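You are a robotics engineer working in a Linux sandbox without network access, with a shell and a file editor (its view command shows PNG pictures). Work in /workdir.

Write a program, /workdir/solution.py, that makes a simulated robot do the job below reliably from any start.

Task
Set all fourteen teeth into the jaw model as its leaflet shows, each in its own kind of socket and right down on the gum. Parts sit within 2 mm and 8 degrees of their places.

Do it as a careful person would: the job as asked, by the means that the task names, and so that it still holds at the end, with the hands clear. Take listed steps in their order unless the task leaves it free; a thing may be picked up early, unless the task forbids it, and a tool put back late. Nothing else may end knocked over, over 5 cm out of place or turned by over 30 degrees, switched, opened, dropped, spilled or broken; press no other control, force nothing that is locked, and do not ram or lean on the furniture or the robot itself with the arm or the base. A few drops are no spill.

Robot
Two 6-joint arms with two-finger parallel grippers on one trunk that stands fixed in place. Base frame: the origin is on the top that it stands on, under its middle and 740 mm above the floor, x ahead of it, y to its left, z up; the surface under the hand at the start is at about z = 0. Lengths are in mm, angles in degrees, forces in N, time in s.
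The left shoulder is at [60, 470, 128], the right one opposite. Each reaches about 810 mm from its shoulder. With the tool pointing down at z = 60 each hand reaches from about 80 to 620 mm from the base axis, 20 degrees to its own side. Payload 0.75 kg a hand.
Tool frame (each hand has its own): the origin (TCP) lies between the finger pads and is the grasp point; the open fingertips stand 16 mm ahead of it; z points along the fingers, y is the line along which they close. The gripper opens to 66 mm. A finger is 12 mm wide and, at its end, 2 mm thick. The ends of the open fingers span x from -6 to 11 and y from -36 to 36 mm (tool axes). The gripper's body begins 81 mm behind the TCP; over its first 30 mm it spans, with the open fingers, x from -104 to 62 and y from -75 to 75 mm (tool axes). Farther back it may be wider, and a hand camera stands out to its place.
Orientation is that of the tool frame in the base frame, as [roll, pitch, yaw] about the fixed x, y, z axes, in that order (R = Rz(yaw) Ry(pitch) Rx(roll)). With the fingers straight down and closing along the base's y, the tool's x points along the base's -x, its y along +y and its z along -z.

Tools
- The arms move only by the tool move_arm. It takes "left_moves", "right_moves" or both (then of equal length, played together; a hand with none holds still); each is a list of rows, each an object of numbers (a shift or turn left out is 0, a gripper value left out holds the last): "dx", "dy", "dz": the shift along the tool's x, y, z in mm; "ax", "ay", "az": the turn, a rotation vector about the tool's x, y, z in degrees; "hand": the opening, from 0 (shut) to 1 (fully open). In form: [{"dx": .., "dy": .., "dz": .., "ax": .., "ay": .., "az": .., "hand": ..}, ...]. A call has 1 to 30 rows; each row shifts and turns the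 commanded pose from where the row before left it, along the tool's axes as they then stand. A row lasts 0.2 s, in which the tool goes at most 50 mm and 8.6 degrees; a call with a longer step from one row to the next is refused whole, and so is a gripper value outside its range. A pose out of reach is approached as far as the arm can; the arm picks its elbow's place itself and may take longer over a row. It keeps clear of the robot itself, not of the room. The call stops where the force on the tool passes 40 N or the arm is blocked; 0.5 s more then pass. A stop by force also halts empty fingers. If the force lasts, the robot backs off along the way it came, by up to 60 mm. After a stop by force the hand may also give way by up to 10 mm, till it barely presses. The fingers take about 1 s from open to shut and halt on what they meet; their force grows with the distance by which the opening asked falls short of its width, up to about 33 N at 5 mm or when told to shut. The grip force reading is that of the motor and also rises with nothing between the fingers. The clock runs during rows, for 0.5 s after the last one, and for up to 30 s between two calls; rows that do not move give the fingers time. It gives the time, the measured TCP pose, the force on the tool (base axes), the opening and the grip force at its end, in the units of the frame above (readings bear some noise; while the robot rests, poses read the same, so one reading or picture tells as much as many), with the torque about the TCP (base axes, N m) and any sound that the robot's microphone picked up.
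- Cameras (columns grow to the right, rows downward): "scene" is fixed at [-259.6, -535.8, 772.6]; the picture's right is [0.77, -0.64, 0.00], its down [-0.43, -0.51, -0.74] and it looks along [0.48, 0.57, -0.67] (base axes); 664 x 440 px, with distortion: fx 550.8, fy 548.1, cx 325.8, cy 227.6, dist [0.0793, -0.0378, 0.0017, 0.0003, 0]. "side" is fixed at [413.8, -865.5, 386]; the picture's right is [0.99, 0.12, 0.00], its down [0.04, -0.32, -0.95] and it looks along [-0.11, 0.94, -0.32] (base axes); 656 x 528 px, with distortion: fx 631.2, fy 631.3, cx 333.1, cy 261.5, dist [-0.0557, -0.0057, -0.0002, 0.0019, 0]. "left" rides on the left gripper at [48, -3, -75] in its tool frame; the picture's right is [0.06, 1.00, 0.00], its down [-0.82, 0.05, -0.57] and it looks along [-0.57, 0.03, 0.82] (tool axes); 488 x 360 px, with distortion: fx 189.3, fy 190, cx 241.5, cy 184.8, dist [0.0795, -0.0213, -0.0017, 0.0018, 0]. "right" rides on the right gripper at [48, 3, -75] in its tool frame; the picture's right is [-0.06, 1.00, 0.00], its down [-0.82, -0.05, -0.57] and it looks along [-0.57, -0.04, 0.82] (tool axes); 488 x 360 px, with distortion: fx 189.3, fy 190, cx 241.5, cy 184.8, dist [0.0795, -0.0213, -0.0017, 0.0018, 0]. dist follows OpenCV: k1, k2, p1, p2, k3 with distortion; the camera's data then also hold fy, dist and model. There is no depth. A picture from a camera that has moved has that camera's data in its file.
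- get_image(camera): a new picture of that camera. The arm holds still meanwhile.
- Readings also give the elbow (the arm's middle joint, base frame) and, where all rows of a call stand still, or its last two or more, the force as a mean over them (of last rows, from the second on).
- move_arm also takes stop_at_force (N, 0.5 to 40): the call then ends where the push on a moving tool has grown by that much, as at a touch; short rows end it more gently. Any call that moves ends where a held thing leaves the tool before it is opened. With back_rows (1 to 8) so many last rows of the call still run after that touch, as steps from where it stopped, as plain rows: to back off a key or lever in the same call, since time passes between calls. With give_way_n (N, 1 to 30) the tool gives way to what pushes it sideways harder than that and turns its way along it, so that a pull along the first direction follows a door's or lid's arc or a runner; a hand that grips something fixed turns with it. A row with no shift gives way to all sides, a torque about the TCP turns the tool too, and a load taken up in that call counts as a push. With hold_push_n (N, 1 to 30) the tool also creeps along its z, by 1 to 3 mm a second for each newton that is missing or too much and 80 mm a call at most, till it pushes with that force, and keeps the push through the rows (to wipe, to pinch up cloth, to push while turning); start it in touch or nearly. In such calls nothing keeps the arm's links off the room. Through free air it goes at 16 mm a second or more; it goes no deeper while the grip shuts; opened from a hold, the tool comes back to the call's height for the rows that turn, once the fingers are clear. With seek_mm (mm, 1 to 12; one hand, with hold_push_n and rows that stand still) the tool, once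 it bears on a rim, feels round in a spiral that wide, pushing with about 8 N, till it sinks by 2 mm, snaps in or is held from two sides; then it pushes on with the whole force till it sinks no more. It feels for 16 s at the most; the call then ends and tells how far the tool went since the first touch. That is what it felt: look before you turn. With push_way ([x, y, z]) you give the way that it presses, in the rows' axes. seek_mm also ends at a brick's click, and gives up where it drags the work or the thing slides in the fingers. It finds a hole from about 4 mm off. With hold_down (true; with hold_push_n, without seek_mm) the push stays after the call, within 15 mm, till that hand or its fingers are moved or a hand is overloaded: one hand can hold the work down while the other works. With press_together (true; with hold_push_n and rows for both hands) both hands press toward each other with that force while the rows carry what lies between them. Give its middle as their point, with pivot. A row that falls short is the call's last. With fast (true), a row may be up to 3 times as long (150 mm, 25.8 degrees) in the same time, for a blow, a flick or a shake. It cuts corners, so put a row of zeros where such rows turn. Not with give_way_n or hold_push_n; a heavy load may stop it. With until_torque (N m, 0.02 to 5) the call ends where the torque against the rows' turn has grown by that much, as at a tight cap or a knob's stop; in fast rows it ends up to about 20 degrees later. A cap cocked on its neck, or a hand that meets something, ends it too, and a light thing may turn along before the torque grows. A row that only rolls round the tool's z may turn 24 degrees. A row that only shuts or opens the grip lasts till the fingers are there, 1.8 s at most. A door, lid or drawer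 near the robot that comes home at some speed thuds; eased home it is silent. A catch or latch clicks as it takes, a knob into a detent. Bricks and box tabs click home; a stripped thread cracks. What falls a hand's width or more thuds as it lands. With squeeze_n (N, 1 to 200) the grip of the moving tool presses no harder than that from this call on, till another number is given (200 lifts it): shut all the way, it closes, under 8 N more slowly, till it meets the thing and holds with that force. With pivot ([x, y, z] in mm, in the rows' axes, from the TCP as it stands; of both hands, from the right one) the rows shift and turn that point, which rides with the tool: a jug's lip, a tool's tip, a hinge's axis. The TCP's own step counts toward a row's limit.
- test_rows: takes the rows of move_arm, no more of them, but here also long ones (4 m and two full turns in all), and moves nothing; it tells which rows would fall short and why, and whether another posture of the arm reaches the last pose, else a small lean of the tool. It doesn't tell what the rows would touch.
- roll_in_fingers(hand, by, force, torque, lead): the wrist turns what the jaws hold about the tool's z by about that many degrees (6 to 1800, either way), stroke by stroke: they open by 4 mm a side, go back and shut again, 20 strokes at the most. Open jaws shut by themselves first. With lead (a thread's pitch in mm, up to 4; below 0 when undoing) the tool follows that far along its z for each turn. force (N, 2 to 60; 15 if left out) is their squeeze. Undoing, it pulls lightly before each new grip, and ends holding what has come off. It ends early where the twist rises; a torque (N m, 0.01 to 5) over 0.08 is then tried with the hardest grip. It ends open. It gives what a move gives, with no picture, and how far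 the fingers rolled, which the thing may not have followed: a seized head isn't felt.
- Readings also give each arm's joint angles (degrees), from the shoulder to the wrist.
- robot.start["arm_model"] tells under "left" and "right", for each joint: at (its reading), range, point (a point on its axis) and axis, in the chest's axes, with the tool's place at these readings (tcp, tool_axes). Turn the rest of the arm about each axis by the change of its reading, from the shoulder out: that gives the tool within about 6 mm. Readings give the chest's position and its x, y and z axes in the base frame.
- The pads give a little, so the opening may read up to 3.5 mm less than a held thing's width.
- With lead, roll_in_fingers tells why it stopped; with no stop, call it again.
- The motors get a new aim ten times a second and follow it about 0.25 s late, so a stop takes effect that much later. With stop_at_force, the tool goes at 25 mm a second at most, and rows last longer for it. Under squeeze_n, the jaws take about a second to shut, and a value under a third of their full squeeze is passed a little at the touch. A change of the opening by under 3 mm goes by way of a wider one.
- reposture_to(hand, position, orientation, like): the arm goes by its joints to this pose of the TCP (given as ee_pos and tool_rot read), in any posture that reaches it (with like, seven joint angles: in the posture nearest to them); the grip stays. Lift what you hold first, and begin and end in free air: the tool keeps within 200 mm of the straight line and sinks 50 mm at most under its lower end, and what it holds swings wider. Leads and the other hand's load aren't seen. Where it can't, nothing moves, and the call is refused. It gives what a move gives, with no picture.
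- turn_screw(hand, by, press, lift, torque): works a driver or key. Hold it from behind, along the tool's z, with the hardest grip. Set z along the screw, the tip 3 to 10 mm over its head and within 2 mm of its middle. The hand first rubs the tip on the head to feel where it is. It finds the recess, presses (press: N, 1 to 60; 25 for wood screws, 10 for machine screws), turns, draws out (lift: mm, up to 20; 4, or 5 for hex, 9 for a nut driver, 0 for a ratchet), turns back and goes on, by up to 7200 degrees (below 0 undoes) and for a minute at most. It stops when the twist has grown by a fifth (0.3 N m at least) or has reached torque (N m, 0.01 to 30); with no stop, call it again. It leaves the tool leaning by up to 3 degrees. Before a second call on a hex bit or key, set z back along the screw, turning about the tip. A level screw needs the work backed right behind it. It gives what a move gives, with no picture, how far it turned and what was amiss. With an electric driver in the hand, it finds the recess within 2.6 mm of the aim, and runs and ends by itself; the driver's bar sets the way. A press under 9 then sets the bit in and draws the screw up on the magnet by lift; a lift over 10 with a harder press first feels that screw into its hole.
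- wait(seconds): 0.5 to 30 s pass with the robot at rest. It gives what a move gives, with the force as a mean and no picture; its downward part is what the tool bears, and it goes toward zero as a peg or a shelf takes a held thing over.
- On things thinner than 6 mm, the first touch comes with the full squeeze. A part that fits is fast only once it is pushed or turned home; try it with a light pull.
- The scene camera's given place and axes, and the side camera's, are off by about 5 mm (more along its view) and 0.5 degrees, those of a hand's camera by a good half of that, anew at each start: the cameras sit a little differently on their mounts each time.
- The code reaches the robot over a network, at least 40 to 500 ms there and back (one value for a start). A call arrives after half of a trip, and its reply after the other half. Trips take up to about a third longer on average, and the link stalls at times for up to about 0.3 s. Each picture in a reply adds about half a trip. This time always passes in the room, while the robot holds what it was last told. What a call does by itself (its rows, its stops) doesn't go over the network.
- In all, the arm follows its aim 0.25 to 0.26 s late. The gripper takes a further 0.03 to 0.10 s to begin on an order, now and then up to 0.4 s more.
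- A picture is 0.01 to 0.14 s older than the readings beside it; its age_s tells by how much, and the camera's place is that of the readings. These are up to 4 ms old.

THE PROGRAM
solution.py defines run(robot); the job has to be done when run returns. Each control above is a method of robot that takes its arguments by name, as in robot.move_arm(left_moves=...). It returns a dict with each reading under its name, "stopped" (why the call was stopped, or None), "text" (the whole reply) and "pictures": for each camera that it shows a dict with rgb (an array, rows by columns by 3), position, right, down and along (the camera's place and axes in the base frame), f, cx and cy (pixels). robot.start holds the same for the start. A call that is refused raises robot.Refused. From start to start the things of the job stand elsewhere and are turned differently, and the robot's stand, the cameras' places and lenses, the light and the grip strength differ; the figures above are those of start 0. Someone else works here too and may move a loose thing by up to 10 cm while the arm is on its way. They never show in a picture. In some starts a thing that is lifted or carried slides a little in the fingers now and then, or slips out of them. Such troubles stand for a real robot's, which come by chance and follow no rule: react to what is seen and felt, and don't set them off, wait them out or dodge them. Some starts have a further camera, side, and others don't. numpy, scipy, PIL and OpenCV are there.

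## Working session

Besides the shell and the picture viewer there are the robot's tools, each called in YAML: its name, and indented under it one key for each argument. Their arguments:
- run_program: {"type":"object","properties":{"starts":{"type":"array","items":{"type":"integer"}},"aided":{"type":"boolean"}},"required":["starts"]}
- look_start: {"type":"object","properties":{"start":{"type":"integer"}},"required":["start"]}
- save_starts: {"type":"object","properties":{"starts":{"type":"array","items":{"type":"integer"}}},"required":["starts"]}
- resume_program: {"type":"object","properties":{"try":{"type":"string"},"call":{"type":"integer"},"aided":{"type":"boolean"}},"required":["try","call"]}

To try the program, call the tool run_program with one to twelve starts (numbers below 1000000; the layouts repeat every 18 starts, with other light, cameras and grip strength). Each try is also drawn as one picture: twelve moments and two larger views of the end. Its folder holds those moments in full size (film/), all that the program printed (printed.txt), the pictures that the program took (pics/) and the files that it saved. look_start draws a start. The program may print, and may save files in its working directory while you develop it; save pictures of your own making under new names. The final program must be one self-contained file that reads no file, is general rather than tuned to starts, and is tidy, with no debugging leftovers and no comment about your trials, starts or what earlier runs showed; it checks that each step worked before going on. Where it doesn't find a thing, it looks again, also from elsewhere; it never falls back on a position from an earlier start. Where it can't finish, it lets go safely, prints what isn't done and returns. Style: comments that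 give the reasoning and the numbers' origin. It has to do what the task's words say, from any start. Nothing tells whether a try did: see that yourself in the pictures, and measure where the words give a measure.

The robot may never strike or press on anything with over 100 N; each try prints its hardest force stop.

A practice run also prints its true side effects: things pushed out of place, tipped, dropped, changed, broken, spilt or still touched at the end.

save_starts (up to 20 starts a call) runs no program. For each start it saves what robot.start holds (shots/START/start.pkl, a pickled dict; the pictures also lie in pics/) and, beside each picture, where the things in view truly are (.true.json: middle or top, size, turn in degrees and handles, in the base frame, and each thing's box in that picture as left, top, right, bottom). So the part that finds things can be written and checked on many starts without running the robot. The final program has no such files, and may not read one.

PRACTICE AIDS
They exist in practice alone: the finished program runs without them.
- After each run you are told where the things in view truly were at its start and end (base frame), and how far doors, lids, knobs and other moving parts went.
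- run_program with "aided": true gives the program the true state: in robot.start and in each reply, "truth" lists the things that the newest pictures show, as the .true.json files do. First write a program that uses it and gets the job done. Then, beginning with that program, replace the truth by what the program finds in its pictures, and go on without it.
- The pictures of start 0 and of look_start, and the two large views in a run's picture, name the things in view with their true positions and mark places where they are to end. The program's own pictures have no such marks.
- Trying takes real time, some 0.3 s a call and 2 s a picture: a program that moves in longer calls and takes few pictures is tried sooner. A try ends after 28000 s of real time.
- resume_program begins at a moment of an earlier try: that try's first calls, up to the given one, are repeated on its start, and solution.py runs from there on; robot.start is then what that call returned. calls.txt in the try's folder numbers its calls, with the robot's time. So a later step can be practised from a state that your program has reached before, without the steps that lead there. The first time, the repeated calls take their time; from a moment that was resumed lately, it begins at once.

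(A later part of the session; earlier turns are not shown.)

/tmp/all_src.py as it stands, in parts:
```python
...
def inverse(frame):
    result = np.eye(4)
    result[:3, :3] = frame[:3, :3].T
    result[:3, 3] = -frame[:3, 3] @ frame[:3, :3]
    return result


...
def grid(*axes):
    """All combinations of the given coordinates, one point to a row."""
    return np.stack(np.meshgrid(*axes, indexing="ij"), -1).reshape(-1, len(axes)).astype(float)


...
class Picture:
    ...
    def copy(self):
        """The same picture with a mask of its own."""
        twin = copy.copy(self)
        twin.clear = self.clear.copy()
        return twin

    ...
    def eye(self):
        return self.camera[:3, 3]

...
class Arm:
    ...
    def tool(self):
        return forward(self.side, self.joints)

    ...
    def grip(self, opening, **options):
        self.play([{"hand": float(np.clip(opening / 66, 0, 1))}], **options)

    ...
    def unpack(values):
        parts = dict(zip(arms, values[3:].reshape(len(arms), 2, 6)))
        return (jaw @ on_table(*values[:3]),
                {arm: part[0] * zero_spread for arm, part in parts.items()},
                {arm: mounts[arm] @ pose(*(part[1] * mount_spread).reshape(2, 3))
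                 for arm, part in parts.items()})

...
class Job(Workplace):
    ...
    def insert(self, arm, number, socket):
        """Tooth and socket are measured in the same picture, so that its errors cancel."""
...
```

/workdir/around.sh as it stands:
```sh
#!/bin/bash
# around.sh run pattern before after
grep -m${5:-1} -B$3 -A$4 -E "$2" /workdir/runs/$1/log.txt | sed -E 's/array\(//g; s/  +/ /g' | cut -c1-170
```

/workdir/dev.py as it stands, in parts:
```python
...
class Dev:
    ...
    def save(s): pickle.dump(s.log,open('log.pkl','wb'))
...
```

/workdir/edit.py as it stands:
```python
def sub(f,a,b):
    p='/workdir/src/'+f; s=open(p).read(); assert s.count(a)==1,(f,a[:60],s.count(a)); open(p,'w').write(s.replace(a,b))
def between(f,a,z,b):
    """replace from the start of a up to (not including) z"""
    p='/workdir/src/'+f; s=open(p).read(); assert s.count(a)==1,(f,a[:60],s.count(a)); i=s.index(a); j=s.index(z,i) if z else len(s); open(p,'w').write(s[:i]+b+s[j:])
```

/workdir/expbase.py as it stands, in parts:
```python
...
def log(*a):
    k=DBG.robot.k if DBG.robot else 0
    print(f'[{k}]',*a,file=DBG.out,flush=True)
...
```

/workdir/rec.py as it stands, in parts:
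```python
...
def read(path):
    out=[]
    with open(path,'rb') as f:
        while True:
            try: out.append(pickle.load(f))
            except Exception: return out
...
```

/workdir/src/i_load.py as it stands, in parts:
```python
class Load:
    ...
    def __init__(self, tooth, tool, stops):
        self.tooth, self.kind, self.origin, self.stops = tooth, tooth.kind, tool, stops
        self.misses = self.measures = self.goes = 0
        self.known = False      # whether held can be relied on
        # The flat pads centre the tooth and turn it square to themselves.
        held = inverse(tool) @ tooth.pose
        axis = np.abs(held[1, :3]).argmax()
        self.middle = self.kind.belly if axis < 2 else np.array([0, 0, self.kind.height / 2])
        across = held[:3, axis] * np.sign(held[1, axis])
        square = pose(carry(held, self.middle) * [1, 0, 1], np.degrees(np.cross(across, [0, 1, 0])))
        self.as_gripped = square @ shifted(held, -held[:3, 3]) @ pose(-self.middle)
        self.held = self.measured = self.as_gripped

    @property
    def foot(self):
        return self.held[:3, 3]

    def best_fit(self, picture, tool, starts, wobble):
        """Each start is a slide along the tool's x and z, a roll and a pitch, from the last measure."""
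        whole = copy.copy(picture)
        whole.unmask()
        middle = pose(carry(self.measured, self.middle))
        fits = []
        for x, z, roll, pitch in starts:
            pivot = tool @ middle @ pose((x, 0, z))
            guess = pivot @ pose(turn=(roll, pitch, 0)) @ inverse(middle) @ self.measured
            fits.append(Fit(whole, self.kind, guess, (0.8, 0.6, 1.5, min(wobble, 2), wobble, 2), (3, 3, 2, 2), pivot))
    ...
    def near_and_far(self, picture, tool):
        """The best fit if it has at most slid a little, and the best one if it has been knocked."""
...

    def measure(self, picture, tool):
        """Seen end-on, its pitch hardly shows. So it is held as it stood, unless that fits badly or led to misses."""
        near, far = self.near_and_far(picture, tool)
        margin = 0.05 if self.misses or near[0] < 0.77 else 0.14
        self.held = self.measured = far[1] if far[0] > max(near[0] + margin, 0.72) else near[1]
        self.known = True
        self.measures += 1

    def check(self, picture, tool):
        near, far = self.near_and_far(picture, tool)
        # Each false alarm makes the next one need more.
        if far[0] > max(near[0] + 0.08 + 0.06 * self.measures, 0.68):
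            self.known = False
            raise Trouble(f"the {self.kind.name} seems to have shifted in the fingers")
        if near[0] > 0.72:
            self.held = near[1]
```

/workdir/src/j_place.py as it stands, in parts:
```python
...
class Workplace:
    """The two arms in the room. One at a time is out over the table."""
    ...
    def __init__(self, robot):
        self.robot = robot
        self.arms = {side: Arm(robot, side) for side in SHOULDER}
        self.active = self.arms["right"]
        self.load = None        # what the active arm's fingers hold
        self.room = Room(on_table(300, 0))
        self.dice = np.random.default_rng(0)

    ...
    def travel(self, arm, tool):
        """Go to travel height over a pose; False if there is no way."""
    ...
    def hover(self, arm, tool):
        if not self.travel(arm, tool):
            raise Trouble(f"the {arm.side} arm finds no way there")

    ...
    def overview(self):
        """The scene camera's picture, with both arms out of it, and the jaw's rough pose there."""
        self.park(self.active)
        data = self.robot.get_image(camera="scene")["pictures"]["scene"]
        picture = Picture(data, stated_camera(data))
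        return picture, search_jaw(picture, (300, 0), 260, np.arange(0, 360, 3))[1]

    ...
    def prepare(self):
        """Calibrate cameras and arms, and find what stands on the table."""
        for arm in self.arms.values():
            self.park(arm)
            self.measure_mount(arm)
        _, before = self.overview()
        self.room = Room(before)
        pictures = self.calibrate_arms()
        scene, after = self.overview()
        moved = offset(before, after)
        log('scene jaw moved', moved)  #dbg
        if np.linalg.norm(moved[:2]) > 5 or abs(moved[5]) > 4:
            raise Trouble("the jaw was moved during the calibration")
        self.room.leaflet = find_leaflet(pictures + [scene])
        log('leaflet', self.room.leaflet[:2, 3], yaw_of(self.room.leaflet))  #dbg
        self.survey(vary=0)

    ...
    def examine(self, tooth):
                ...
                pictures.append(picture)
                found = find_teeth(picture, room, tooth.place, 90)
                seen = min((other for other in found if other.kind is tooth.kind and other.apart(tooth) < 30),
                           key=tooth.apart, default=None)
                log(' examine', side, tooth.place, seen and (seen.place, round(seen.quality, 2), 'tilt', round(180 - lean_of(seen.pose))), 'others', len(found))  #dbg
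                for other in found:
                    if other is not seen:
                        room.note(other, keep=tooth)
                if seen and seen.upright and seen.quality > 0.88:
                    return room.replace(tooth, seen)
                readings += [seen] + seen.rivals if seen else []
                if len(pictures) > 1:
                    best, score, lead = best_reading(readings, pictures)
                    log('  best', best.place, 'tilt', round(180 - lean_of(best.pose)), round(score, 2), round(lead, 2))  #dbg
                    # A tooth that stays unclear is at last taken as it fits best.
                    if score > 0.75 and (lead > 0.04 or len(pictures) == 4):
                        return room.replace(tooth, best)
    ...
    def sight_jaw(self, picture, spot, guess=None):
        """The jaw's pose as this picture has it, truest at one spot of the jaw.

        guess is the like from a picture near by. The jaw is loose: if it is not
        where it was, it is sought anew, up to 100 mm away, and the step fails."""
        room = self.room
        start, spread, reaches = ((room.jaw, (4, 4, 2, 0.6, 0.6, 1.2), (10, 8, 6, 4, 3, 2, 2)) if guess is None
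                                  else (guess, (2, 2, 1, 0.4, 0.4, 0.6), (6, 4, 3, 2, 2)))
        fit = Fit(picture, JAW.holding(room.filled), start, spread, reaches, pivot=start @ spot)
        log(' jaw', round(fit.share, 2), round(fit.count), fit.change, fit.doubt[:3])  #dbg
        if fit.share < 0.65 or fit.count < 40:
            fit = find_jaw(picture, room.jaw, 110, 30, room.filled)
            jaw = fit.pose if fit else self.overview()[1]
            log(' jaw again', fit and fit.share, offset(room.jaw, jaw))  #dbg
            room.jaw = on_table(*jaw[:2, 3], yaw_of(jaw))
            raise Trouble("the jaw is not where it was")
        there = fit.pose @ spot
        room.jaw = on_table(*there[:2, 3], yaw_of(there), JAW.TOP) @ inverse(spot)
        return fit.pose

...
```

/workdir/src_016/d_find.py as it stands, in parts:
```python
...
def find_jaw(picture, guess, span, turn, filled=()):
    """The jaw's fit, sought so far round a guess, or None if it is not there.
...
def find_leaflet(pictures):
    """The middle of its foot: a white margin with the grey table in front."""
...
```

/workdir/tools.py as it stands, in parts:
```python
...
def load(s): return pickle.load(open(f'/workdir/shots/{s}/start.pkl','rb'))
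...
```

```bash
cd /workdir; ./around.sh 016_start12 "jaw again" 8 40; grep -c "jaw again" runs/016_start12/log.txt; echo; ./around.sh 016_start8 "does not go" 24 30 | grep -v rehearse
```

```text
[152] hover 0.9 [-0.08 1.36 2.79] [-0.34 0.57 1.7 ]
[154] grip [0.18 1.12 0.09] 27.2 29.4
[156] inhand 0.74 [ 0.75 0.35 0.51 1.18 -1.57 0.04] alt 0.77 [ 0.59 0.6 -0.08 1.87 -2.48 -0.79]
[156] deliver 0 4.7 12 [75.85 46.69 37. ]
[158] inhand 0.77 [-0.13 0.03 -0.09 0.06 0.41 -0.28] alt 0.78 [-0.23 0.01 -0.19 0.09 0.66 -0.17]
[158] jaw 0.96 50 [ 2.34 0.37 1.01 0.31 0.06 -0.13] [0.38 0.08 0.37]
[160] inhand 0.74 [-0.44 -0.09 -0.2 -0.05 0.53 0.29] alt 0.75 [-0.85 -0.05 -0.46 0.1 0.88 0.1 ]
[160] jaw 0.96 37 [-0.08 -0.26 -0.53 -0. -0.02 -0.02] [1.14 0.07 0.25]
[163] jaw again None [ 16.07 -10.04 -0. 0. 0. 4.82]
[163] PRINT Trying again: the jaw is not where it was.
[163] deliver 0 4.6 12 [75.85 46.69 37. ]
[165] inhand 0.77 [-0.09 0.09 -0.11 0.34 0.2 -0.28] alt 0.78 [-2.01 0.09 0.13 0.28 4.39 -0.68]
[165] jaw 0.97 53 [ -4.4 -12.06 0.41 0.2 -0.14 -4.5 ] [0.39 0.08 0.36]
[167] inhand 0.73 [-0.31 0.21 -0.08 0.59 0.28 0.61] alt 0.73 [-1.1 0.53 -0.28 1.23 1.57 -0.96]
[167] jaw 0.97 31 [-0.73 0.24 -0.09 0.03 -0.01 -0.16] [1.17 0.08 0.28]
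[170] jaw again None [16.12 -9.74 0. 0. 0. 4.5 ]
[170] PRINT Trying again: the jaw is not where it was.
[170] deliver 0 9.8 12 [75.85 46.69 37. ]
[172] inhand 0.79 [-0.32 0.01 0.12 0.12 0.77 -0.09] alt 0.8 [-1.37 -0.09 0.19 -0.05 3.04 0.03]
[172] jaw 0.97 51 [ -4.7 -11.84 -0.06 0.22 -0.14 -4.46] [0.39 0.08 0.37]
[174] inhand 0.6 [-0.24 0.07 0.1 0.27 0.36 0.89] alt 0.72 [-16.08 0.76 4.17 2.76 36.17 1. ]
[174] jaw 0.99 32 [-0.59 -0.28 0.57 0.07 -0.09 -0.11] [1.16 0.08 0.28]
[177] jaw again None [ 15.87 -10.01 -0. 0. 0. 4.46]
[177] PRINT Trying again: the jaw is not where it was.
[177] deliver 0 14.6 12 [75.85 46.69 37. ]
[179] inhand 0.8 [-0.16 -0.02 0.07 0.12 0.33 -0.11] alt 0.81 [-1.32 -0.19 0.14 -0.15 2.78 0.37]
[179] jaw 0.97 50 [ -4.78 -11.64 0.09 0.2 -0.21 -4.49] [0.39 0.08 0.39]
[181] inhand 0.73 [-0.37 -0.1 0.18 -0.11 0.86 0.47] alt 0.75 [ 0.33 0.29 0.02 0.69 -0.63 -0.33]
[181] jaw 0.98 35 [-0.48 -0.25 0.11 -0.06 -0.06 -0.07] [1.16 0.07 0.24]
[184] jaw again None [ 15.7 -10.13 0. 0. 0. 4.49]
[184] PRINT Trying again: the jaw is not where it was.
[184] deliver 0 19.7 12 [75.85 46.69 37. ]
[186] inhand 0.77 [-0.06 0.02 0.23 0.03 0.39 -0.38] alt 0.78 [-0.31 0.24 0.06 0.47 0.6 -1.5 ]
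[186] jaw 0.13 7 [-4.28 1.44 0.94 -0.13 0.02 -0.57] [1.6 0.63 1.78]
[188] jaw again None [0. 0. 0. 0. 0. 0.]
[188] PRINT Trying again: the jaw is not where it was.
[188] deliver -1 3.1 None [425. 0. 0.]
[190] inhand 0.77 [-0.02 -0.25 4.46 -0.85 0.95 -1.14] alt 0.8 [-1.87 -0.48 4.39 -1.27 4.65 -0.86]
[193] put down [-1.92 -0.02 1.3 0.03 0.5 0.34] [ 1.2 -0.7 6.8]
[196] == molar [425.04 -1.69 27.3 ] t 386.2
[199] examine right [425.04 -1.69 27.3 ] ([427.48, 2.76, 23.22]), 0.96, 'tilt', 0) others 1
[199] plan 0 3.3 right lean 15
[205] hover 0.95 [-1.74 -2.69 0.67] [ 0.12 0.25 -1.63]
[207] grip [-0.38 -1.6 -4.18] 27.0 29.4
[209] inhand 0.88 [ 0.08 -0.01 0.44 -0.06 -0.06 0.23]
[209] deliver 0 3.6 12 [75.85 46.69 37. ]
[211] inhand 0.89 [ 0.09 -0.02 0.1 -0. 0.2 -0.28]
[211] jaw 0.3 45 [ -2.14 -13.21 -1.98 0.39 0.68 2.28] [0.44 0.31 1.16]
[211] jaw again 0.9083576769465131 [-15.51 12.83 -0.2 0.07 -0.19 -4.68]
6

[240] == premolar [463.76 60.21 24.73] t 453.5
[243] examine left [463.76 60.21 24.73] ([467.26, 62.6 , 25.53]), 0.95, 'tilt', 0) others 1
[243] plan 0 4.8 left lean 15
[247] hover 0.94 [-1.61 -2.07 2.66] [ 0.04 -0.49 -0.5 ]
[249] grip [-0.18 0.25 -0.12] 21.6 23.4
[251] inhand 0.76 [-1.77 -0.65 -1.01 -0.89 1.5 3.02] alt 0.86 [-3.86 3.23 -0.26 7.17 5.52 4.5 ]
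[251] deliver 0 4.6 8 [ 63.68 -10.51 37. ]
[253] inhand 0.8 [ 0.6 0.13 1.86 -0.75 -0.08 0.22] alt 0.85 [ 2.93 -3.14 0.66 -6.32 -5.41 -0.23]
[253] jaw 0.91 70 [-0.12 -0.6 0.36 0.49 -0.28 -0.3 ] [0.31 0.14 0.5 ]
[255] inhand 0.81 [ 0.74 -0.2 -0.08 -0.35 -0.58 -1.65] alt 0.84 [ 1.91 -2.71 0.53 -5.55 -3. -2.57]
[255] jaw 0.93 70 [-0.58 0.32 0.15 -0.16 0.07 0.03] [0.24 0.09 0.25]
[257] push [ 0.64 -0.59 -0.27 -0.08 -0.27 -0.06] [-2.9 8.6 8.3]
[257] MISS
[259] inhand 0.89 [ 0.64 -0.15 -0.16 -0.08 -0.47 -1.51]
[259] jaw 0.93 68 [ 0.06 -0.27 -0.45 0. 0.07 0.07] [0.23 0.08 0.22]
[261] push [ 0.49 -0.73 -0.14 -0.11 -0.61 0.12] [-0.8 4.7 8. ]
[261] MISS
[263] inhand 0.87 [ 0.62 -0.5 -0.55 -0.49 -0.19 0.44]
[263] jaw 0.92 64 [-0.13 0.13 -0.75 0.04 0.05 -0.03] [0.24 0.09 0.23]
[265] push [ 2.64 -1.35 0.36 -0.22 -0.56 -0.15] [ 0.3 -2.5 11.4]
[265] MISS
[266] PRINT Trying again: the premolar does not go into its socket.
[269] inhand 0.81 [ 0.33 -0.06 -1.14 0.16 0.23 -0.22] alt 0.85 [-0.43 2.74 -0.89 5.91 1.69 0.18]
[269] deliver 0 9.0 8 [ 63.68 -10.51 37. ]
[271] inhand 0.85 [ 0.49 -0.41 1.45 -0.98 -0.22 0.24]
[271] jaw 0.92 67 [ 0.6 -0.21 0.45 0.56 -0.11 -0.11] [0.31 0.13 0.42]
[273] inhand 0.87 [ 0.41 -0.41 0.71 -0.44 -0.15 -0.83]
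[273] jaw 0.94 72 [-0.35 0.3 0.05 -0.25 -0.01 0.05] [0.24 0.09 0.25]
[275] push [ 0.3 -1.03 -0.84 -0.31 -0.19 -0.12] [-0.6 0.6 8.6]
[275] MISS
[277] inhand 0.88 [ 0.47 -0.28 1.09 -0.55 -0.2 -0.34]
[277] jaw 0.92 69 [-0.44 -0.14 -0.88 -0.04 -0.02 -0.07] [0.24 0.09 0.22]
[279] push [ 0.84 -2.12 0.78 -0.51 -0.63 -0.1 ] [-1. 0.8 11.2]
[279] MISS
[281] inhand 0.91 [ 0.94 -0.4 0.81 -0.49 -0.3 0.51]
[281] jaw 0.93 68 [0.59 0.17 0.18 0.05 0.09 0.14] [0.23 0.08 0.22]
[283] push [ 3.22 2.18 -5.01 0.12 0.01 0.02] [0.1 0.1 4. ]
[284] push2 [ 2.8 1.82 -7.73 0.05 0.23 0.29] [-2.3 5.1 7.3]
[285] home [ 2.98 1.13 -12.26 -0.36 -0.14 0.26] [-6.5 10.7 10.9]
[286] home2 [ 2.81 0.81 -14.37 -0.17 -0.16 0.03] [-6.9 13.3 15.7]
[290] jaw 0.95 93 [-0.14 -0.19 -0.25 0.37 -0.09 -0.05] [0.25 0.09 0.31]
[290] confirm 8 -1.0571822179518904
[290] == canine [ 57.77 -134.26 23.89] t 543.0
[293] examine right [ 57.77 -134.26 23.89] ([ 61.46, -137.55, 23.59]), 0.94, 'tilt', 0) others 2
[293] plan 0 0.6 right lean 0
[297] hover 0.96 [ 1.47 -1.48 0.49] [ 0.19 -0.05 0.46]
[299] grip [ 0.58 0.92 -0.49] 18.8 20.8
[301] inhand 0.96 [ 0.61 -0.24 1.06 -0.25 -0.08 -0.34]
[301] deliver 0 1.2 4 [ 40.72 -46.86 37. ]
```

```bash
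cd /workdir; cat > /tmp/e.py <<'EOF'
from edit import sub,between
between('i_load.py','    def measure(self','    def check(self','''    def measure(self, picture, tool):
        """Seen end-on, its tilt hardly shows, so it is taken to be held as it stood.

        Another fit needs a clear lead, unless its stand was unclear. After
        misses, the one of the two that has not been tried gets its turn."""
        self.measured = self.as_gripped
        near, far = self.near_and_far(picture, tool)
        eager = not self.knocked if self.misses else near[0] < 0.77 and not self.tooth.plainly_upright
        self.knocked = far[0] > max(near[0] + (0.05 if eager else 0.14), 0.72)
        self.held = self.measured = far[1] if self.knocked else near[1]
        self.known = True
        self.measures += 1

''')
sub('i_load.py','''        self.known = False      # whether held can be relied on
''','''        self.known = False      # whether held can be relied on
        self.knocked = False    # whether it was last found to sit otherwise than it was gripped
''')
sub('d_find.py','''    @property
    def trust(self):''','''    @property
    def plainly_upright(self):
        return self.upright and self.quality > 0.88

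    @property
    def trust(self):''')
sub('j_place.py','seen and seen.upright and seen.quality > 0.88','seen and seen.plainly_upright')
sub('j_place.py','''        if fit.share < 0.65 or fit.count < 40:
            fit = find_jaw(picture, room.jaw, 110, 30, room.filled)
            jaw = fit.pose if fit else self.overview()[1]
''','''        # A held molar can hide most of the jaw; the less of it shows, the better that has to fit.
        if fit.share < 0.65 or fit.count < (20 if fit.share > 0.85 else 40):
            fit = find_jaw(picture, room.jaw, 110, 30, room.filled)
            jaw = fit.pose if fit else self.scene_error @ self.overview()[1]
''')
sub('j_place.py','''        self.room.leaflet = find_leaflet(pictures + [scene])
''','''        self.scene_error = self.room.jaw @ inverse(after)
        self.room.leaflet = find_leaflet(pictures + [scene])
''')
sub('j_place.py','''        self.dice = np.random''','''        self.scene_error = np.eye(4)    # from the jaw's pose in the overview to its true one
        self.dice = np.random''')
EOF
PYTHONPATH=/workdir python /tmp/e.py; python -c "import expbase"
cat > drop_solution.py <<'EOF'
# practice only: lets teeth fall now and then, to try out the recovery
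import sys; sys.path.insert(0,'/workdir')
import expbase as E, numpy as np, dev_solution as D
def run(robot):
    rng=np.random.default_rng(int(abs(robot.start['right_ee_pos'][0]*1000+robot.start['left_ee_pos'][1]*10))); hover=E.Workplace.hover; n=[0]
    def hov(self,arm,tool):
        if self.load and self.load.goes==1 and n[0]<4 and rng.random()<0.25:
            n[0]+=1; part=rng.choice([0.3,0.6,0.85,1.0]); mid=tool.copy(); mid[:3,3]=arm.tool[:3,3]+part*(tool-arm.tool)[:3,3]
            if self.travel(arm,mid):
                E.log('DROP',self.load.kind.name,arm.tool[:3,3]); arm.grip(arm.opening+14); arm.grip(0)
        hover(self,arm,tool)
    E.Workplace.hover=hov
    try: D.run(robot)
    finally: E.Workplace.hover=hover
EOF
cp drop_solution.py solution.py; cp -r src src_017
```

```text
(no output)
```

run_program:
  starts: [18,22,23,27,31]
  aided: true

```text
start 18: the program ran to its end; ended at 1243 s after 688 calls; force stops 0; side effects: none; picture: runs/017_start18/film.png
truly, at the start (base frame, mm): jaw model base middle [352.0, -56.0, 19.0], turned -2.0 degrees; incisor tooth middle [275.0, -385.0, 23.0], turned -174.0 degrees; incisor tooth middle [183.0, -78.0, 23.0], turned 70.0 degrees; canine tooth middle [131.0, 108.0, 25.0], turned -34.0 degrees; premolar tooth middle [88.0, 68.0, 21.0], turned 91.0 degrees; premolar tooth middle [454.0, 171.0, 21.0], turned -8.0 degrees; molar tooth middle [117.0, 251.0, 21.0], turned 151.0 degrees; molar tooth middle [306.0, 72.0, 21.0], turned 98.0 degrees; incisor tooth middle [166.0, -168.0, 23.0], turned -110.0 degrees; incisor tooth middle [207.0, 311.0, 23.0], turned 108.0 degrees; canine tooth middle [437.0, 70.0, 25.0], turned 80.0 degrees; premolar tooth middle [376.0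, -322.0, 21.0], turned -95.0 degrees; premolar tooth middle [476.0, 218.0, 21.0], turned -44.0 degrees; molar tooth middle [108.0, 17.0, 21.0], turned -162.0 degrees; molar tooth middle [418.0, 260.0, 21.0], turned -162.0 degrees; tooth rack middle [310.0, 160.0, 11.0], turned -90.0 degrees
truly, at the end (base frame, mm): jaw model base middle [352.0, -56.0, 19.0], turned -2.0 degrees; incisor tooth middle [359.0, -119.0, 42.0], turned -171.0 degrees; incisor tooth middle [376.0, -113.0, 42.0], turned 30.0 degrees; canine tooth middle [310.0, -99.0, 44.0], turned -47.0 degrees; premolar tooth middle [288.0, -62.0, 40.0], turned 110.0 degrees; premolar tooth middle [415.0, -66.0, 40.0], turned -114.0 degrees; molar tooth middle [430.0, -10.0, 40.0], turned 85.0 degrees; molar tooth middle [281.0, -36.0, 40.0], turned -79.0 degrees; incisor tooth middle [341.0, -118.0, 42.0], turned -13.0 degrees; incisor tooth middle [325.0, -111.0, 42.0], turned 149.0 degrees; canine tooth middle [391.0, -102.0, 44.0], turned -137.0 degrees; premolar tooth middle [405.0, -85.0, 40.0], turned -124.0 degrees; premolar tooth middle [298.0, -82.0, 40.0], turned -60.0 degrees; molar tooth middle [424.0, -41.0, 40.0], turned -104.0 degrees; molar tooth middle [278.0, -4.0, 40.0], turned 91.0 degrees; cooling fan middle [245.0, -455.0, 30.0], turned 0.0 degrees
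calls 688 cpu 70 misses 0 troubles 11
Trying again: the molar is not where it was seen.
Trying again: the molar has slipped out of the fingers.
Trying again: the molar at [117. 250.  24.] is gone.
Trying again: the molar has slipped out of the fingers.
Trying again: the molar has slipped out of the fingers.
All fourteen teeth are set.

start 22: the program ran to its end; ended at 888 s after 484 calls; force stops 0; side effects: none; picture: runs/017_start22/film.png
truly, at the start (base frame, mm): jaw model base middle [304.0, -8.0, 19.0], turned -92.0 degrees; incisor tooth middle [172.0, -168.0, 23.0], turned 146.0 degrees; incisor tooth middle [430.0, -104.0, 23.0], turned -112.0 degrees; canine tooth middle [246.0, -303.0, 25.0], turned 37.0 degrees; premolar tooth middle [169.0, 249.0, 21.0], turned -155.0 degrees; premolar tooth middle [461.0, 268.0, 21.0], turned 171.0 degrees; molar tooth middle [146.0, 52.0, 21.0], turned 160.0 degrees; molar tooth middle [302.0, 306.0, 21.0], turned 174.0 degrees; incisor tooth middle [328.0, -290.0, 23.0], turned 152.0 degrees; incisor tooth middle [367.0, 323.0, 23.0], turned 33.0 degrees; canine tooth middle [437.0, -161.0, 25.0], turned -62.0 degrees; premolar tooth middle [104.0, -41.0, 21.0], turned -8.0 degrees; premolar tooth middle [448.0, -24.0, 21.0], turned 169.0 degrees; molar tooth middle [468.0, -211.0, 21.0], turned -130.0 degrees; molar tooth middle [446.0, 139.0, 21.0], turned -156.0 degrees; tooth rack middle [310.0, -190.0, 11.0], turned -90.0 degrees
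truly, at the end (base frame, mm): jaw model base middle [304.0, -8.0, 19.0], turned -92.0 degrees; incisor tooth middle [248.0, 19.0, 42.0], turned 59.0 degrees; incisor tooth middle [240.0, -15.0, 42.0], turned -81.0 degrees; canine tooth middle [260.0, 34.0, 44.0], turned -137.0 degrees; premolar tooth middle [297.0, 56.0, 40.0], turned 20.0 degrees; premolar tooth middle [278.0, 47.0, 40.0], turned 30.0 degrees; molar tooth middle [350.0, -85.0, 40.0], turned -5.0 degrees; molar tooth middle [355.0, 66.0, 40.0], turned -179.0 degrees; incisor tooth middle [246.0, -31.0, 42.0], turned 117.0 degrees; incisor tooth middle [241.0, 3.0, 42.0], turned 78.0 degrees; canine tooth middle [258.0, -47.0, 44.0], turned 134.0 degrees; premolar tooth middle [274.0, -61.0, 40.0], turned 146.0 degrees; premolar tooth middle [293.0, -71.0, 40.0], turned 157.0 degrees; molar tooth middle [319.0, -80.0, 40.0], turned 166.0 degrees; molar tooth middle [323.0, 63.0, 40.0], turned 11.0 degrees; cooling fan middle [245.0, -405.0, 30.0], turned 0.0 degrees
calls 484 cpu 42 misses 1 troubles 3
Trying again: the molar has slipped out of the fingers.
Trying again: the fingers came down [1. 0. 7.] mm off the premolar.
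All fourteen teeth are set.

start 23: the program ran to its end; ended at 1198 s after 814 calls; force stops 0; side effects: none; picture: runs/017_start23/film.png
truly, at the start (base frame, mm): jaw model base middle [303.0, 10.0, 19.0], turned -90.0 degrees; incisor tooth middle [345.0, -332.0, 23.0], turned 115.0 degrees; incisor tooth middle [119.0, -66.0, 23.0], turned 24.0 degrees; canine tooth middle [146.0, 57.0, 25.0], turned 121.0 degrees; premolar tooth middle [138.0, 153.0, 21.0], turned 107.0 degrees; premolar tooth middle [471.0, 172.0, 21.0], turned 129.0 degrees; molar tooth middle [455.0, 245.0, 21.0], turned -70.0 degrees; molar tooth middle [454.0, -40.0, 21.0], turned 157.0 degrees; incisor tooth middle [444.0, -104.0, 23.0], turned 80.0 degrees; incisor tooth middle [367.0, 377.0, 23.0], turned 75.0 degrees; canine tooth middle [182.0, -97.0, 25.0], turned -151.0 degrees; premolar tooth middle [326.0, -291.0, 21.0], turned 162.0 degrees; premolar tooth middle [449.0, 40.0, 21.0], turned -178.0 degrees; molar tooth middle [413.0, -283.0, 21.0], turned 66.0 degrees; molar tooth middle [447.0, 110.0, 21.0], turned 119.0 degrees; tooth rack middle [310.0, -190.0, 11.0], turned -90.0 degrees
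truly, at the end (base frame, mm): jaw model base middle [303.0, 10.0, 19.0], turned -90.0 degrees; incisor tooth middle [240.0, 19.0, 42.0], turned 78.0 degrees; incisor tooth middle [246.0, 35.0, 42.0], turned 61.0 degrees; canine tooth middle [258.0, 50.0, 44.0], turned 46.0 degrees; premolar tooth middle [295.0, 73.0, 40.0], turned 22.0 degrees; premolar tooth middle [275.0, 64.0, 40.0], turned -149.0 degrees; molar tooth middle [346.0, -26.0, 29.0], turned 66.0 degrees; molar tooth middle [319.0, -61.0, 40.0], turned 167.0 degrees; incisor tooth middle [246.0, -16.0, 42.0], turned -60.0 degrees; incisor tooth middle [240.0, 1.0, 42.0], turned -79.0 degrees; canine tooth middle [258.0, -31.0, 44.0], turned -45.0 degrees; premolar tooth middle [275.0, -44.0, 40.0], turned 149.0 degrees; premolar tooth middle [294.0, -54.0, 40.0], turned 158.0 degrees; molar tooth middle [351.0, -66.0, 40.0], turned -3.0 degrees; molar tooth middle [320.0, 81.0, 40.0], turned -168.0 degrees; cooling fan middle [245.0, -405.0, 30.0], turned 0.0 degrees
calls 814 cpu 127 misses 0 troubles 94
Trying again: the molar has slipped out of the fingers.
Trying again: no grip fits the molar at [341. -26.  30.].
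Trying again: no grip fits the molar at [342. -27.  29.].
Trying again: no grip fits the molar at [342. -27.  29.].
Trying again: no grip fits the molar at [341. -27.  29.].
Not done: a molar is not set.

start 27: the program ran to its end; ended at 3088 s after 1428 calls; force stops 0; side effects: none; picture: runs/017_start27/film.png
truly, at the start (base frame, mm): jaw model base middle [303.0, 22.0, 19.0], turned -90.0 degrees; incisor tooth middle [172.0, 19.0, 23.0], turned -64.0 degrees; incisor tooth middle [462.0, -275.0, 23.0], turned 54.0 degrees; canine tooth middle [265.0, -328.0, 25.0], turned -108.0 degrees; premolar tooth middle [148.0, 147.0, 21.0], turned 115.0 degrees; premolar tooth middle [441.0, -43.0, 21.0], turned -120.0 degrees; molar tooth middle [433.0, 79.0, 21.0], turned -152.0 degrees; molar tooth middle [151.0, -35.0, 21.0], turned -164.0 degrees; incisor tooth middle [274.0, -283.0, 23.0], turned 64.0 degrees; incisor tooth middle [458.0, 198.0, 23.0], turned -76.0 degrees; canine tooth middle [442.0, 9.0, 25.0], turned 147.0 degrees; premolar tooth middle [109.0, -187.0, 21.0], turned 98.0 degrees; premolar tooth middle [276.0, 324.0, 21.0], turned 77.0 degrees; molar tooth middle [445.0, -123.0, 21.0], turned 163.0 degrees; molar tooth middle [178.0, 333.0, 21.0], turned 115.0 degrees; tooth rack middle [310.0, -190.0, 11.0], turned -90.0 degrees
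truly, at the end (base frame, mm): jaw model base middle [301.0, 22.0, 19.0], turned -90.0 degrees; incisor tooth middle [244.0, -3.0, 42.0], turned 119.0 degrees; incisor tooth middle [244.0, 48.0, 42.0], turned -121.0 degrees; canine tooth middle [255.0, -18.0, 44.0], turned -45.0 degrees; premolar tooth middle [292.0, 85.0, 40.0], turned 22.0 degrees; premolar tooth middle [273.0, 76.0, 40.0], turned -149.0 degrees; molar tooth middle [318.0, 93.0, 40.0], turned -168.0 degrees; molar tooth middle [348.0, -54.0, 40.0], turned -3.0 degrees; incisor tooth middle [238.0, 13.0, 42.0], turned -80.0 degrees; incisor tooth middle [238.0, 31.0, 42.0], turned 79.0 degrees; canine tooth middle [256.0, 63.0, 44.0], turned 44.0 degrees; premolar tooth middle [291.0, -41.0, 40.0], turned 157.0 degrees; premolar tooth middle [272.0, -32.0, 40.0], turned -32.0 degrees; molar tooth middle [317.0, -50.0, 40.0], turned -13.0 degrees; molar tooth middle [349.0, 97.0, 40.0], turned -178.0 degrees; cooling fan middle [245.0, -405.0, 30.0], turned 0.0 degrees
calls 1428 cpu 604 misses 1 troubles 85
Trying again: the molar has slipped out of the fingers.
Trying again: no grip fits the molar at [410.   7.  13.].
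Trying again: the premolar has slipped out of the fingers.
Trying again: the fingers came down [ 3.  2. 10.] mm off the molar.
Trying again: no grip fits the molar at [407.   3.  10.].
All fourteen teeth are set.

start 31: the program ran to its end; ended at 2059 s after 1279 calls; force stops 0; side effects: none; picture: runs/017_start31/film.png
truly, at the start (base frame, mm): jaw model base middle [304.0, 5.0, 19.0], turned -87.0 degrees; incisor tooth middle [418.0, -274.0, 23.0], turned 57.0 degrees; incisor tooth middle [165.0, -47.0, 23.0], turned 112.0 degrees; canine tooth middle [443.0, 28.0, 25.0], turned -90.0 degrees; premolar tooth middle [442.0, 151.0, 21.0], turned 165.0 degrees; premolar tooth middle [474.0, -22.0, 21.0], turned -108.0 degrees; molar tooth middle [146.0, 116.0, 21.0], turned -173.0 degrees; molar tooth middle [57.0, 105.0, 21.0], turned -115.0 degrees; incisor tooth middle [182.0, -211.0, 23.0], turned 8.0 degrees; incisor tooth middle [442.0, 85.0, 23.0], turned -164.0 degrees; canine tooth middle [123.0, -27.0, 25.0], turned 136.0 degrees; premolar tooth middle [146.0, -256.0, 21.0], turned 104.0 degrees; premolar tooth middle [346.0, 304.0, 21.0], turned 131.0 degrees; molar tooth middle [104.0, -156.0, 21.0], turned -100.0 degrees; molar tooth middle [153.0, 52.0, 21.0], turned 64.0 degrees; tooth rack middle [310.0, 210.0, 11.0], turned -90.0 degrees
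truly, at the end (base frame, mm): jaw model base middle [304.0, 5.0, 19.0], turned -87.0 degrees; incisor tooth middle [242.0, -7.0, 42.0], turned -77.0 degrees; incisor tooth middle [246.0, 27.0, 42.0], turned 62.0 degrees; canine tooth middle [257.0, 44.0, 44.0], turned -132.0 degrees; premolar tooth middle [292.0, 68.0, 40.0], turned -155.0 degrees; premolar tooth middle [279.0, -50.0, 40.0], turned 151.0 degrees; molar tooth middle [317.0, 77.0, 40.0], turned 15.0 degrees; molar tooth middle [349.0, 83.0, 40.0], turned 6.0 degrees; incisor tooth middle [241.0, 11.0, 42.0], turned 82.0 degrees; incisor tooth middle [249.0, -23.0, 42.0], turned -57.0 degrees; canine tooth middle [261.0, -38.0, 44.0], turned 138.0 degrees; premolar tooth middle [346.0, -106.0, 11.0], turned 97.0 degrees; premolar tooth middle [273.0, 57.0, 40.0], turned -145.0 degrees; molar tooth middle [325.0, -65.0, 40.0], turned 170.0 degrees; molar tooth middle [356.0, -68.0, 40.0], turned 180.0 degrees; cooling fan middle [245.0, -405.0, 30.0], turned 0.0 degrees
calls 1279 cpu 280 misses 0 troubles 83
Trying again: the premolar has slipped out of the fingers.
Trying again: the premolar has slipped out of the fingers.
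Trying again: no grip fits the premolar at [426.  23.   9.].
Trying again: the canine at [446.  30.  24.] is gone.
Trying again: the premolar has slipped out of the fingers.
Not done: a premolar is not set.
```

```bash
cd /workdir; for r in 18 22 23 27 31; do echo $r $(grep -c DROP runs/017_start$r/log.txt) $(grep -c slipped runs/017_start$r/log.txt); grep PRINT runs/017_start$r/log.txt | sed -E 's/^\[[0-9]+\] PRINT //; s/\[[^]]*\]//' | sort | uniq -c | sort -rn | head -5; done; for r in 23 27 31; do grep -B3 "no grip fits" runs/017_start$r/log.txt | grep examine | awk 'NR%12==1' | cut -c1-130 | head -7; done
```

```text
18 4 4
      3 Trying again: the molar has slipped out of the fingers.
      2 Trying again: no grip fits the premolar at .
      1 Trying again: the premolar at  is gone.
      1 Trying again: the molar is not where it was seen.
      1 Trying again: the molar at  is gone.
22 1 1
      1 Trying again: the molar has slipped out of the fingers.
      1 Trying again: the fingers came down  mm off the premolar.
      1 All fourteen teeth are set.
23 1 1
     92 Trying again: no grip fits the molar at .
      1 Trying again: the molar has slipped out of the fingers.
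      1 Not done: a molar is not set.
27 3 3
     37 Trying again: no grip fits the molar at .
     25 Trying again: the fingers came down  mm off the molar.
     18 Trying again: the fingers missed the molar.
      1 Trying again: the right arm stopped: out of reach.
      1 Trying again: the premolar has slipped out of the fingers.
31 4 4
     60 Trying again: the premolar at  is unclear.
      8 Trying again: the fingers came down  mm off the premolar.
      7 Trying again: no grip fits the premolar at .
      3 Trying again: the premolar has slipped out of the fingers.
      1 Trying again: the premolar is not where it was seen.
[172]  examine right [338.47 -28.59  31.33] (array([340.08, -26.02,  31.27]), 0.74, 'tilt', 72) others 1
[196]  examine right [341.58 -26.92  29.48] (array([341.6 , -27.07,  29.26]), 0.86, 'tilt', 71) others 1
[220]  examine right [341.88 -26.38  29.47] (array([341.48, -26.49,  29.44]), 0.83, 'tilt', 71) others 1
[244]  examine right [341.98 -26.3   29.17] (array([341.39, -26.57,  29.49]), 0.84, 'tilt', 71) others 1
[268]  examine right [341.97 -26.48  29.43] (array([341.7 , -26.6 ,  29.38]), 0.84, 'tilt', 71) others 1
[292]  examine right [341.95 -26.31  29.5 ] (array([341.5 , -26.53,  29.22]), 0.83, 'tilt', 71) others 1
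[316]  examine right [341.92 -26.25  29.37] (array([341.3 , -26.46,  28.56]), 0.84, 'tilt', 71) others 1
[168]  examine left [412.44  10.22  12.37] (array([407.44,  11.35,  17.46]), 0.82, 'tilt', 78) others 3
[255]  examine left [407.62   3.77   9.82] (array([407.93,   4.45,  11.69]), 0.82, 'tilt', 72) others 1
[292]  examine left [407.56   3.28  10.49] (array([407.45,  11.23,  17.27]), 0.84, 'tilt', 79) others 1
[346]  examine left [406.37   1.77   8.45] (array([407.94,  10.83,  16.68]), 0.83, 'tilt', 79) others 1
[370]  examine left [408.03   3.83  10.81] (array([407.01,  11.39,  19.42]), 0.8, 'tilt', 77) others 1
[426]  examine left [407.11   2.65   9.37] (array([407.9 ,   5.93,  11.41]), 0.81, 'tilt', 90) others 1
[314]  examine left [424.58  25.23   8.66] (array([423.8 ,  23.23,   9.59]), 0.89, 'tilt', 80) others 3
[433]  examine right [ 340.18 -126.04    8.12] (array([ 339.67, -125.61,    8.93]), 0.85, 'tilt', 85) others 1
```

```bash
cd /workdir; grep -m3 -B2 unclear runs/017_start31/log.txt | cut -c1-150; grep -m2 -B6 "came down" runs/017_start31/log.txt | cut -c1-150;  grep -m1 -B7 "came down" runs/017_start27/log.txt | cut -c1-150; grep -m1 -B7 "missed" runs/017_start27/log.txt | cut -c1-150; K=$(grep -m1 unclear runs/017_start31/log.txt | grep -oP '^\[\K[0-9]+'); python - $K <<'EOF'
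import sys,rec,tools,cv2,numpy as np
ims=[]
for run,ks in (('23',(172,196)),('27',(168,255)),('31',(433,int(sys.argv[1])))):
    R=rec.read(f'runs/017_start{run}/rec.pkl')
    for k in ks:
        r=rec.unpack(R[k][2]); im=list(r['pictures'].values())[0]['rgb'].copy(); cv2.putText(im,f'{run}:{k}',(5,15),0,.5,(255,255,0),1); ims.append(im)
        print(run,k,[(t['name'][:3],t['centre'],t['tilt']) for t in r['truth'] if 5<t['tilt']<175 and 'tooth' in t['name']])
tools.save('show',tools.grid(ims,2))
EOF
```

```text
[487]  examine right [ 338.11 -116.79   10.17] (array([ 338.8 , -113.3 ,   10.71]), 0.66, 'tilt', 107) others 1
[487]   best [ 338.49 -109.24   11.69] tilt 84 0.64 0.03
[487] PRINT Trying again: the premolar at [ 338. -117.   10.] is unclear.
--
[495]  examine right [ 339.65 -109.79   13.05] (array([ 339.48, -109.88,   12.84]), 0.83, 'tilt', 86) others 1
[495]   best [ 338.04 -109.53   10.76] tilt 84 0.67 0.07
[495] PRINT Trying again: the premolar at [ 340. -110.   13.] is unclear.
--
[503]  examine right [ 339.48 -109.88   12.84] (array([ 339.52, -113.27,    9.86]), 0.68, 'tilt', 100) others 1
[503]   best [ 339.06 -111.35   12.42] tilt 79 0.63 0.09
[503] PRINT Trying again: the premolar at [ 339. -110.   13.] is unclear.
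[382] == premolar [ 340.56 -128.03    9.65] t 663.9
[384]  examine right [ 340.56 -128.03    9.65] (array([ 341.17, -127.95,    9.5 ]), 0.85, 'tilt', 85) others 1
[386]  examine right [ 340.56 -128.03    9.65] (array([ 339.51, -127.12,   11.7 ]), 0.85, 'tilt', 86) others 1
[386]   best [ 339.97 -128.14   10.5 ] tilt 84 0.86 0.13
[386]  plan 2 22.8 right lean 32
[392]  hover 0.72 [-2.34  3.27 -0.02] [-0.14 -2.91 -0.43]
[393] PRINT Trying again: the fingers came down [ 3.  1. 15.] mm off the premolar.
--
[399]  examine right [ 337.63 -124.86   10.48] (array([ 341.45, -125.53,    8.05]), 0.75, 'tilt', 85) others 1
[399]   best [ 338.31 -123.02   10.24] tilt 83 0.72 0.15
[401]  examine right [ 337.63 -124.86   10.48] (array([ 340.4 , -127.52,   10.47]), 0.85, 'tilt', 85) others 1
[401]   best [ 340.72 -127.64   10.03] tilt 83 0.77 0.14
[401]  plan 2 15.5 right lean 8
[405]  hover 0.85 [-1.15  1.97  0.98] [ 1.   -2.55 -1.11]
[406] PRINT Trying again: the fingers came down [ 2.  2. 17.] mm off the premolar.
[221]  search incisor [172.58  18.52  24.95] 0.88
[221] == molar [410.38  11.1   12.81] t 406.3
[223]  examine left [410.38  11.1   12.81] (array([409.42,   6.85,  12.8 ]), 0.85, 'tilt', 72) others 1
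[225]  examine left [410.38  11.1   12.81] (array([410.44,   7.65,  14.  ]), 0.84, 'tilt', 72) others 1
[225]   best [409.49   6.38  12.27] tilt 72 0.81 0.11
[225]  plan 1 11.0 right lean 27
[230]  hover 0.85 [-1.66  3.48 -0.07] [-1.11  0.29 -0.74]
[231] PRINT Trying again: the fingers came down [ 3.  2. 10.] mm off the molar.
[840]  examine left [408.37  15.93  13.13] (array([407.64,  11.87,  13.43]), 0.78, 'tilt', 79) others 1
[840]   best [408.92  11.05  11.9 ] tilt 78 0.76 0.02
[842]  examine left [408.37  15.93  13.13] (array([410.61,  12.65,  12.82]), 0.81, 'tilt', 79) others 1
[842]   best [408.92  11.05  11.9 ] tilt 78 0.76 0.08
[842]  plan 2 12.8 left lean 12
[847]  hover 0.84 [-0.71  0.3   1.5 ] [-0.81  1.   -1.01]
[849]  grip [0.13 0.21 3.48] 39.9 37.8
[850] PRINT Trying again: the fingers missed the molar.
23 172 [('mol', [346.0, -26.0, 29.0], 71)]
23 196 [('mol', [346.0, -26.0, 29.0], 71)]
27 168 [('mol', [413.0, 18.0, 13.0], 71)]
27 255 [('pre', [292.0, 39.0, 25.0], 80), ('mol', [413.0, 18.0, 13.0], 71)]
31 433 [('can', [484.0, 37.0, 10.0], 91), ('pre', [340.0, -119.0, 11.0], 82)]
31 487 [('can', [484.0, 37.0, 10.0], 91), ('pre', [343.0, -109.0, 11.0], 82)]
```

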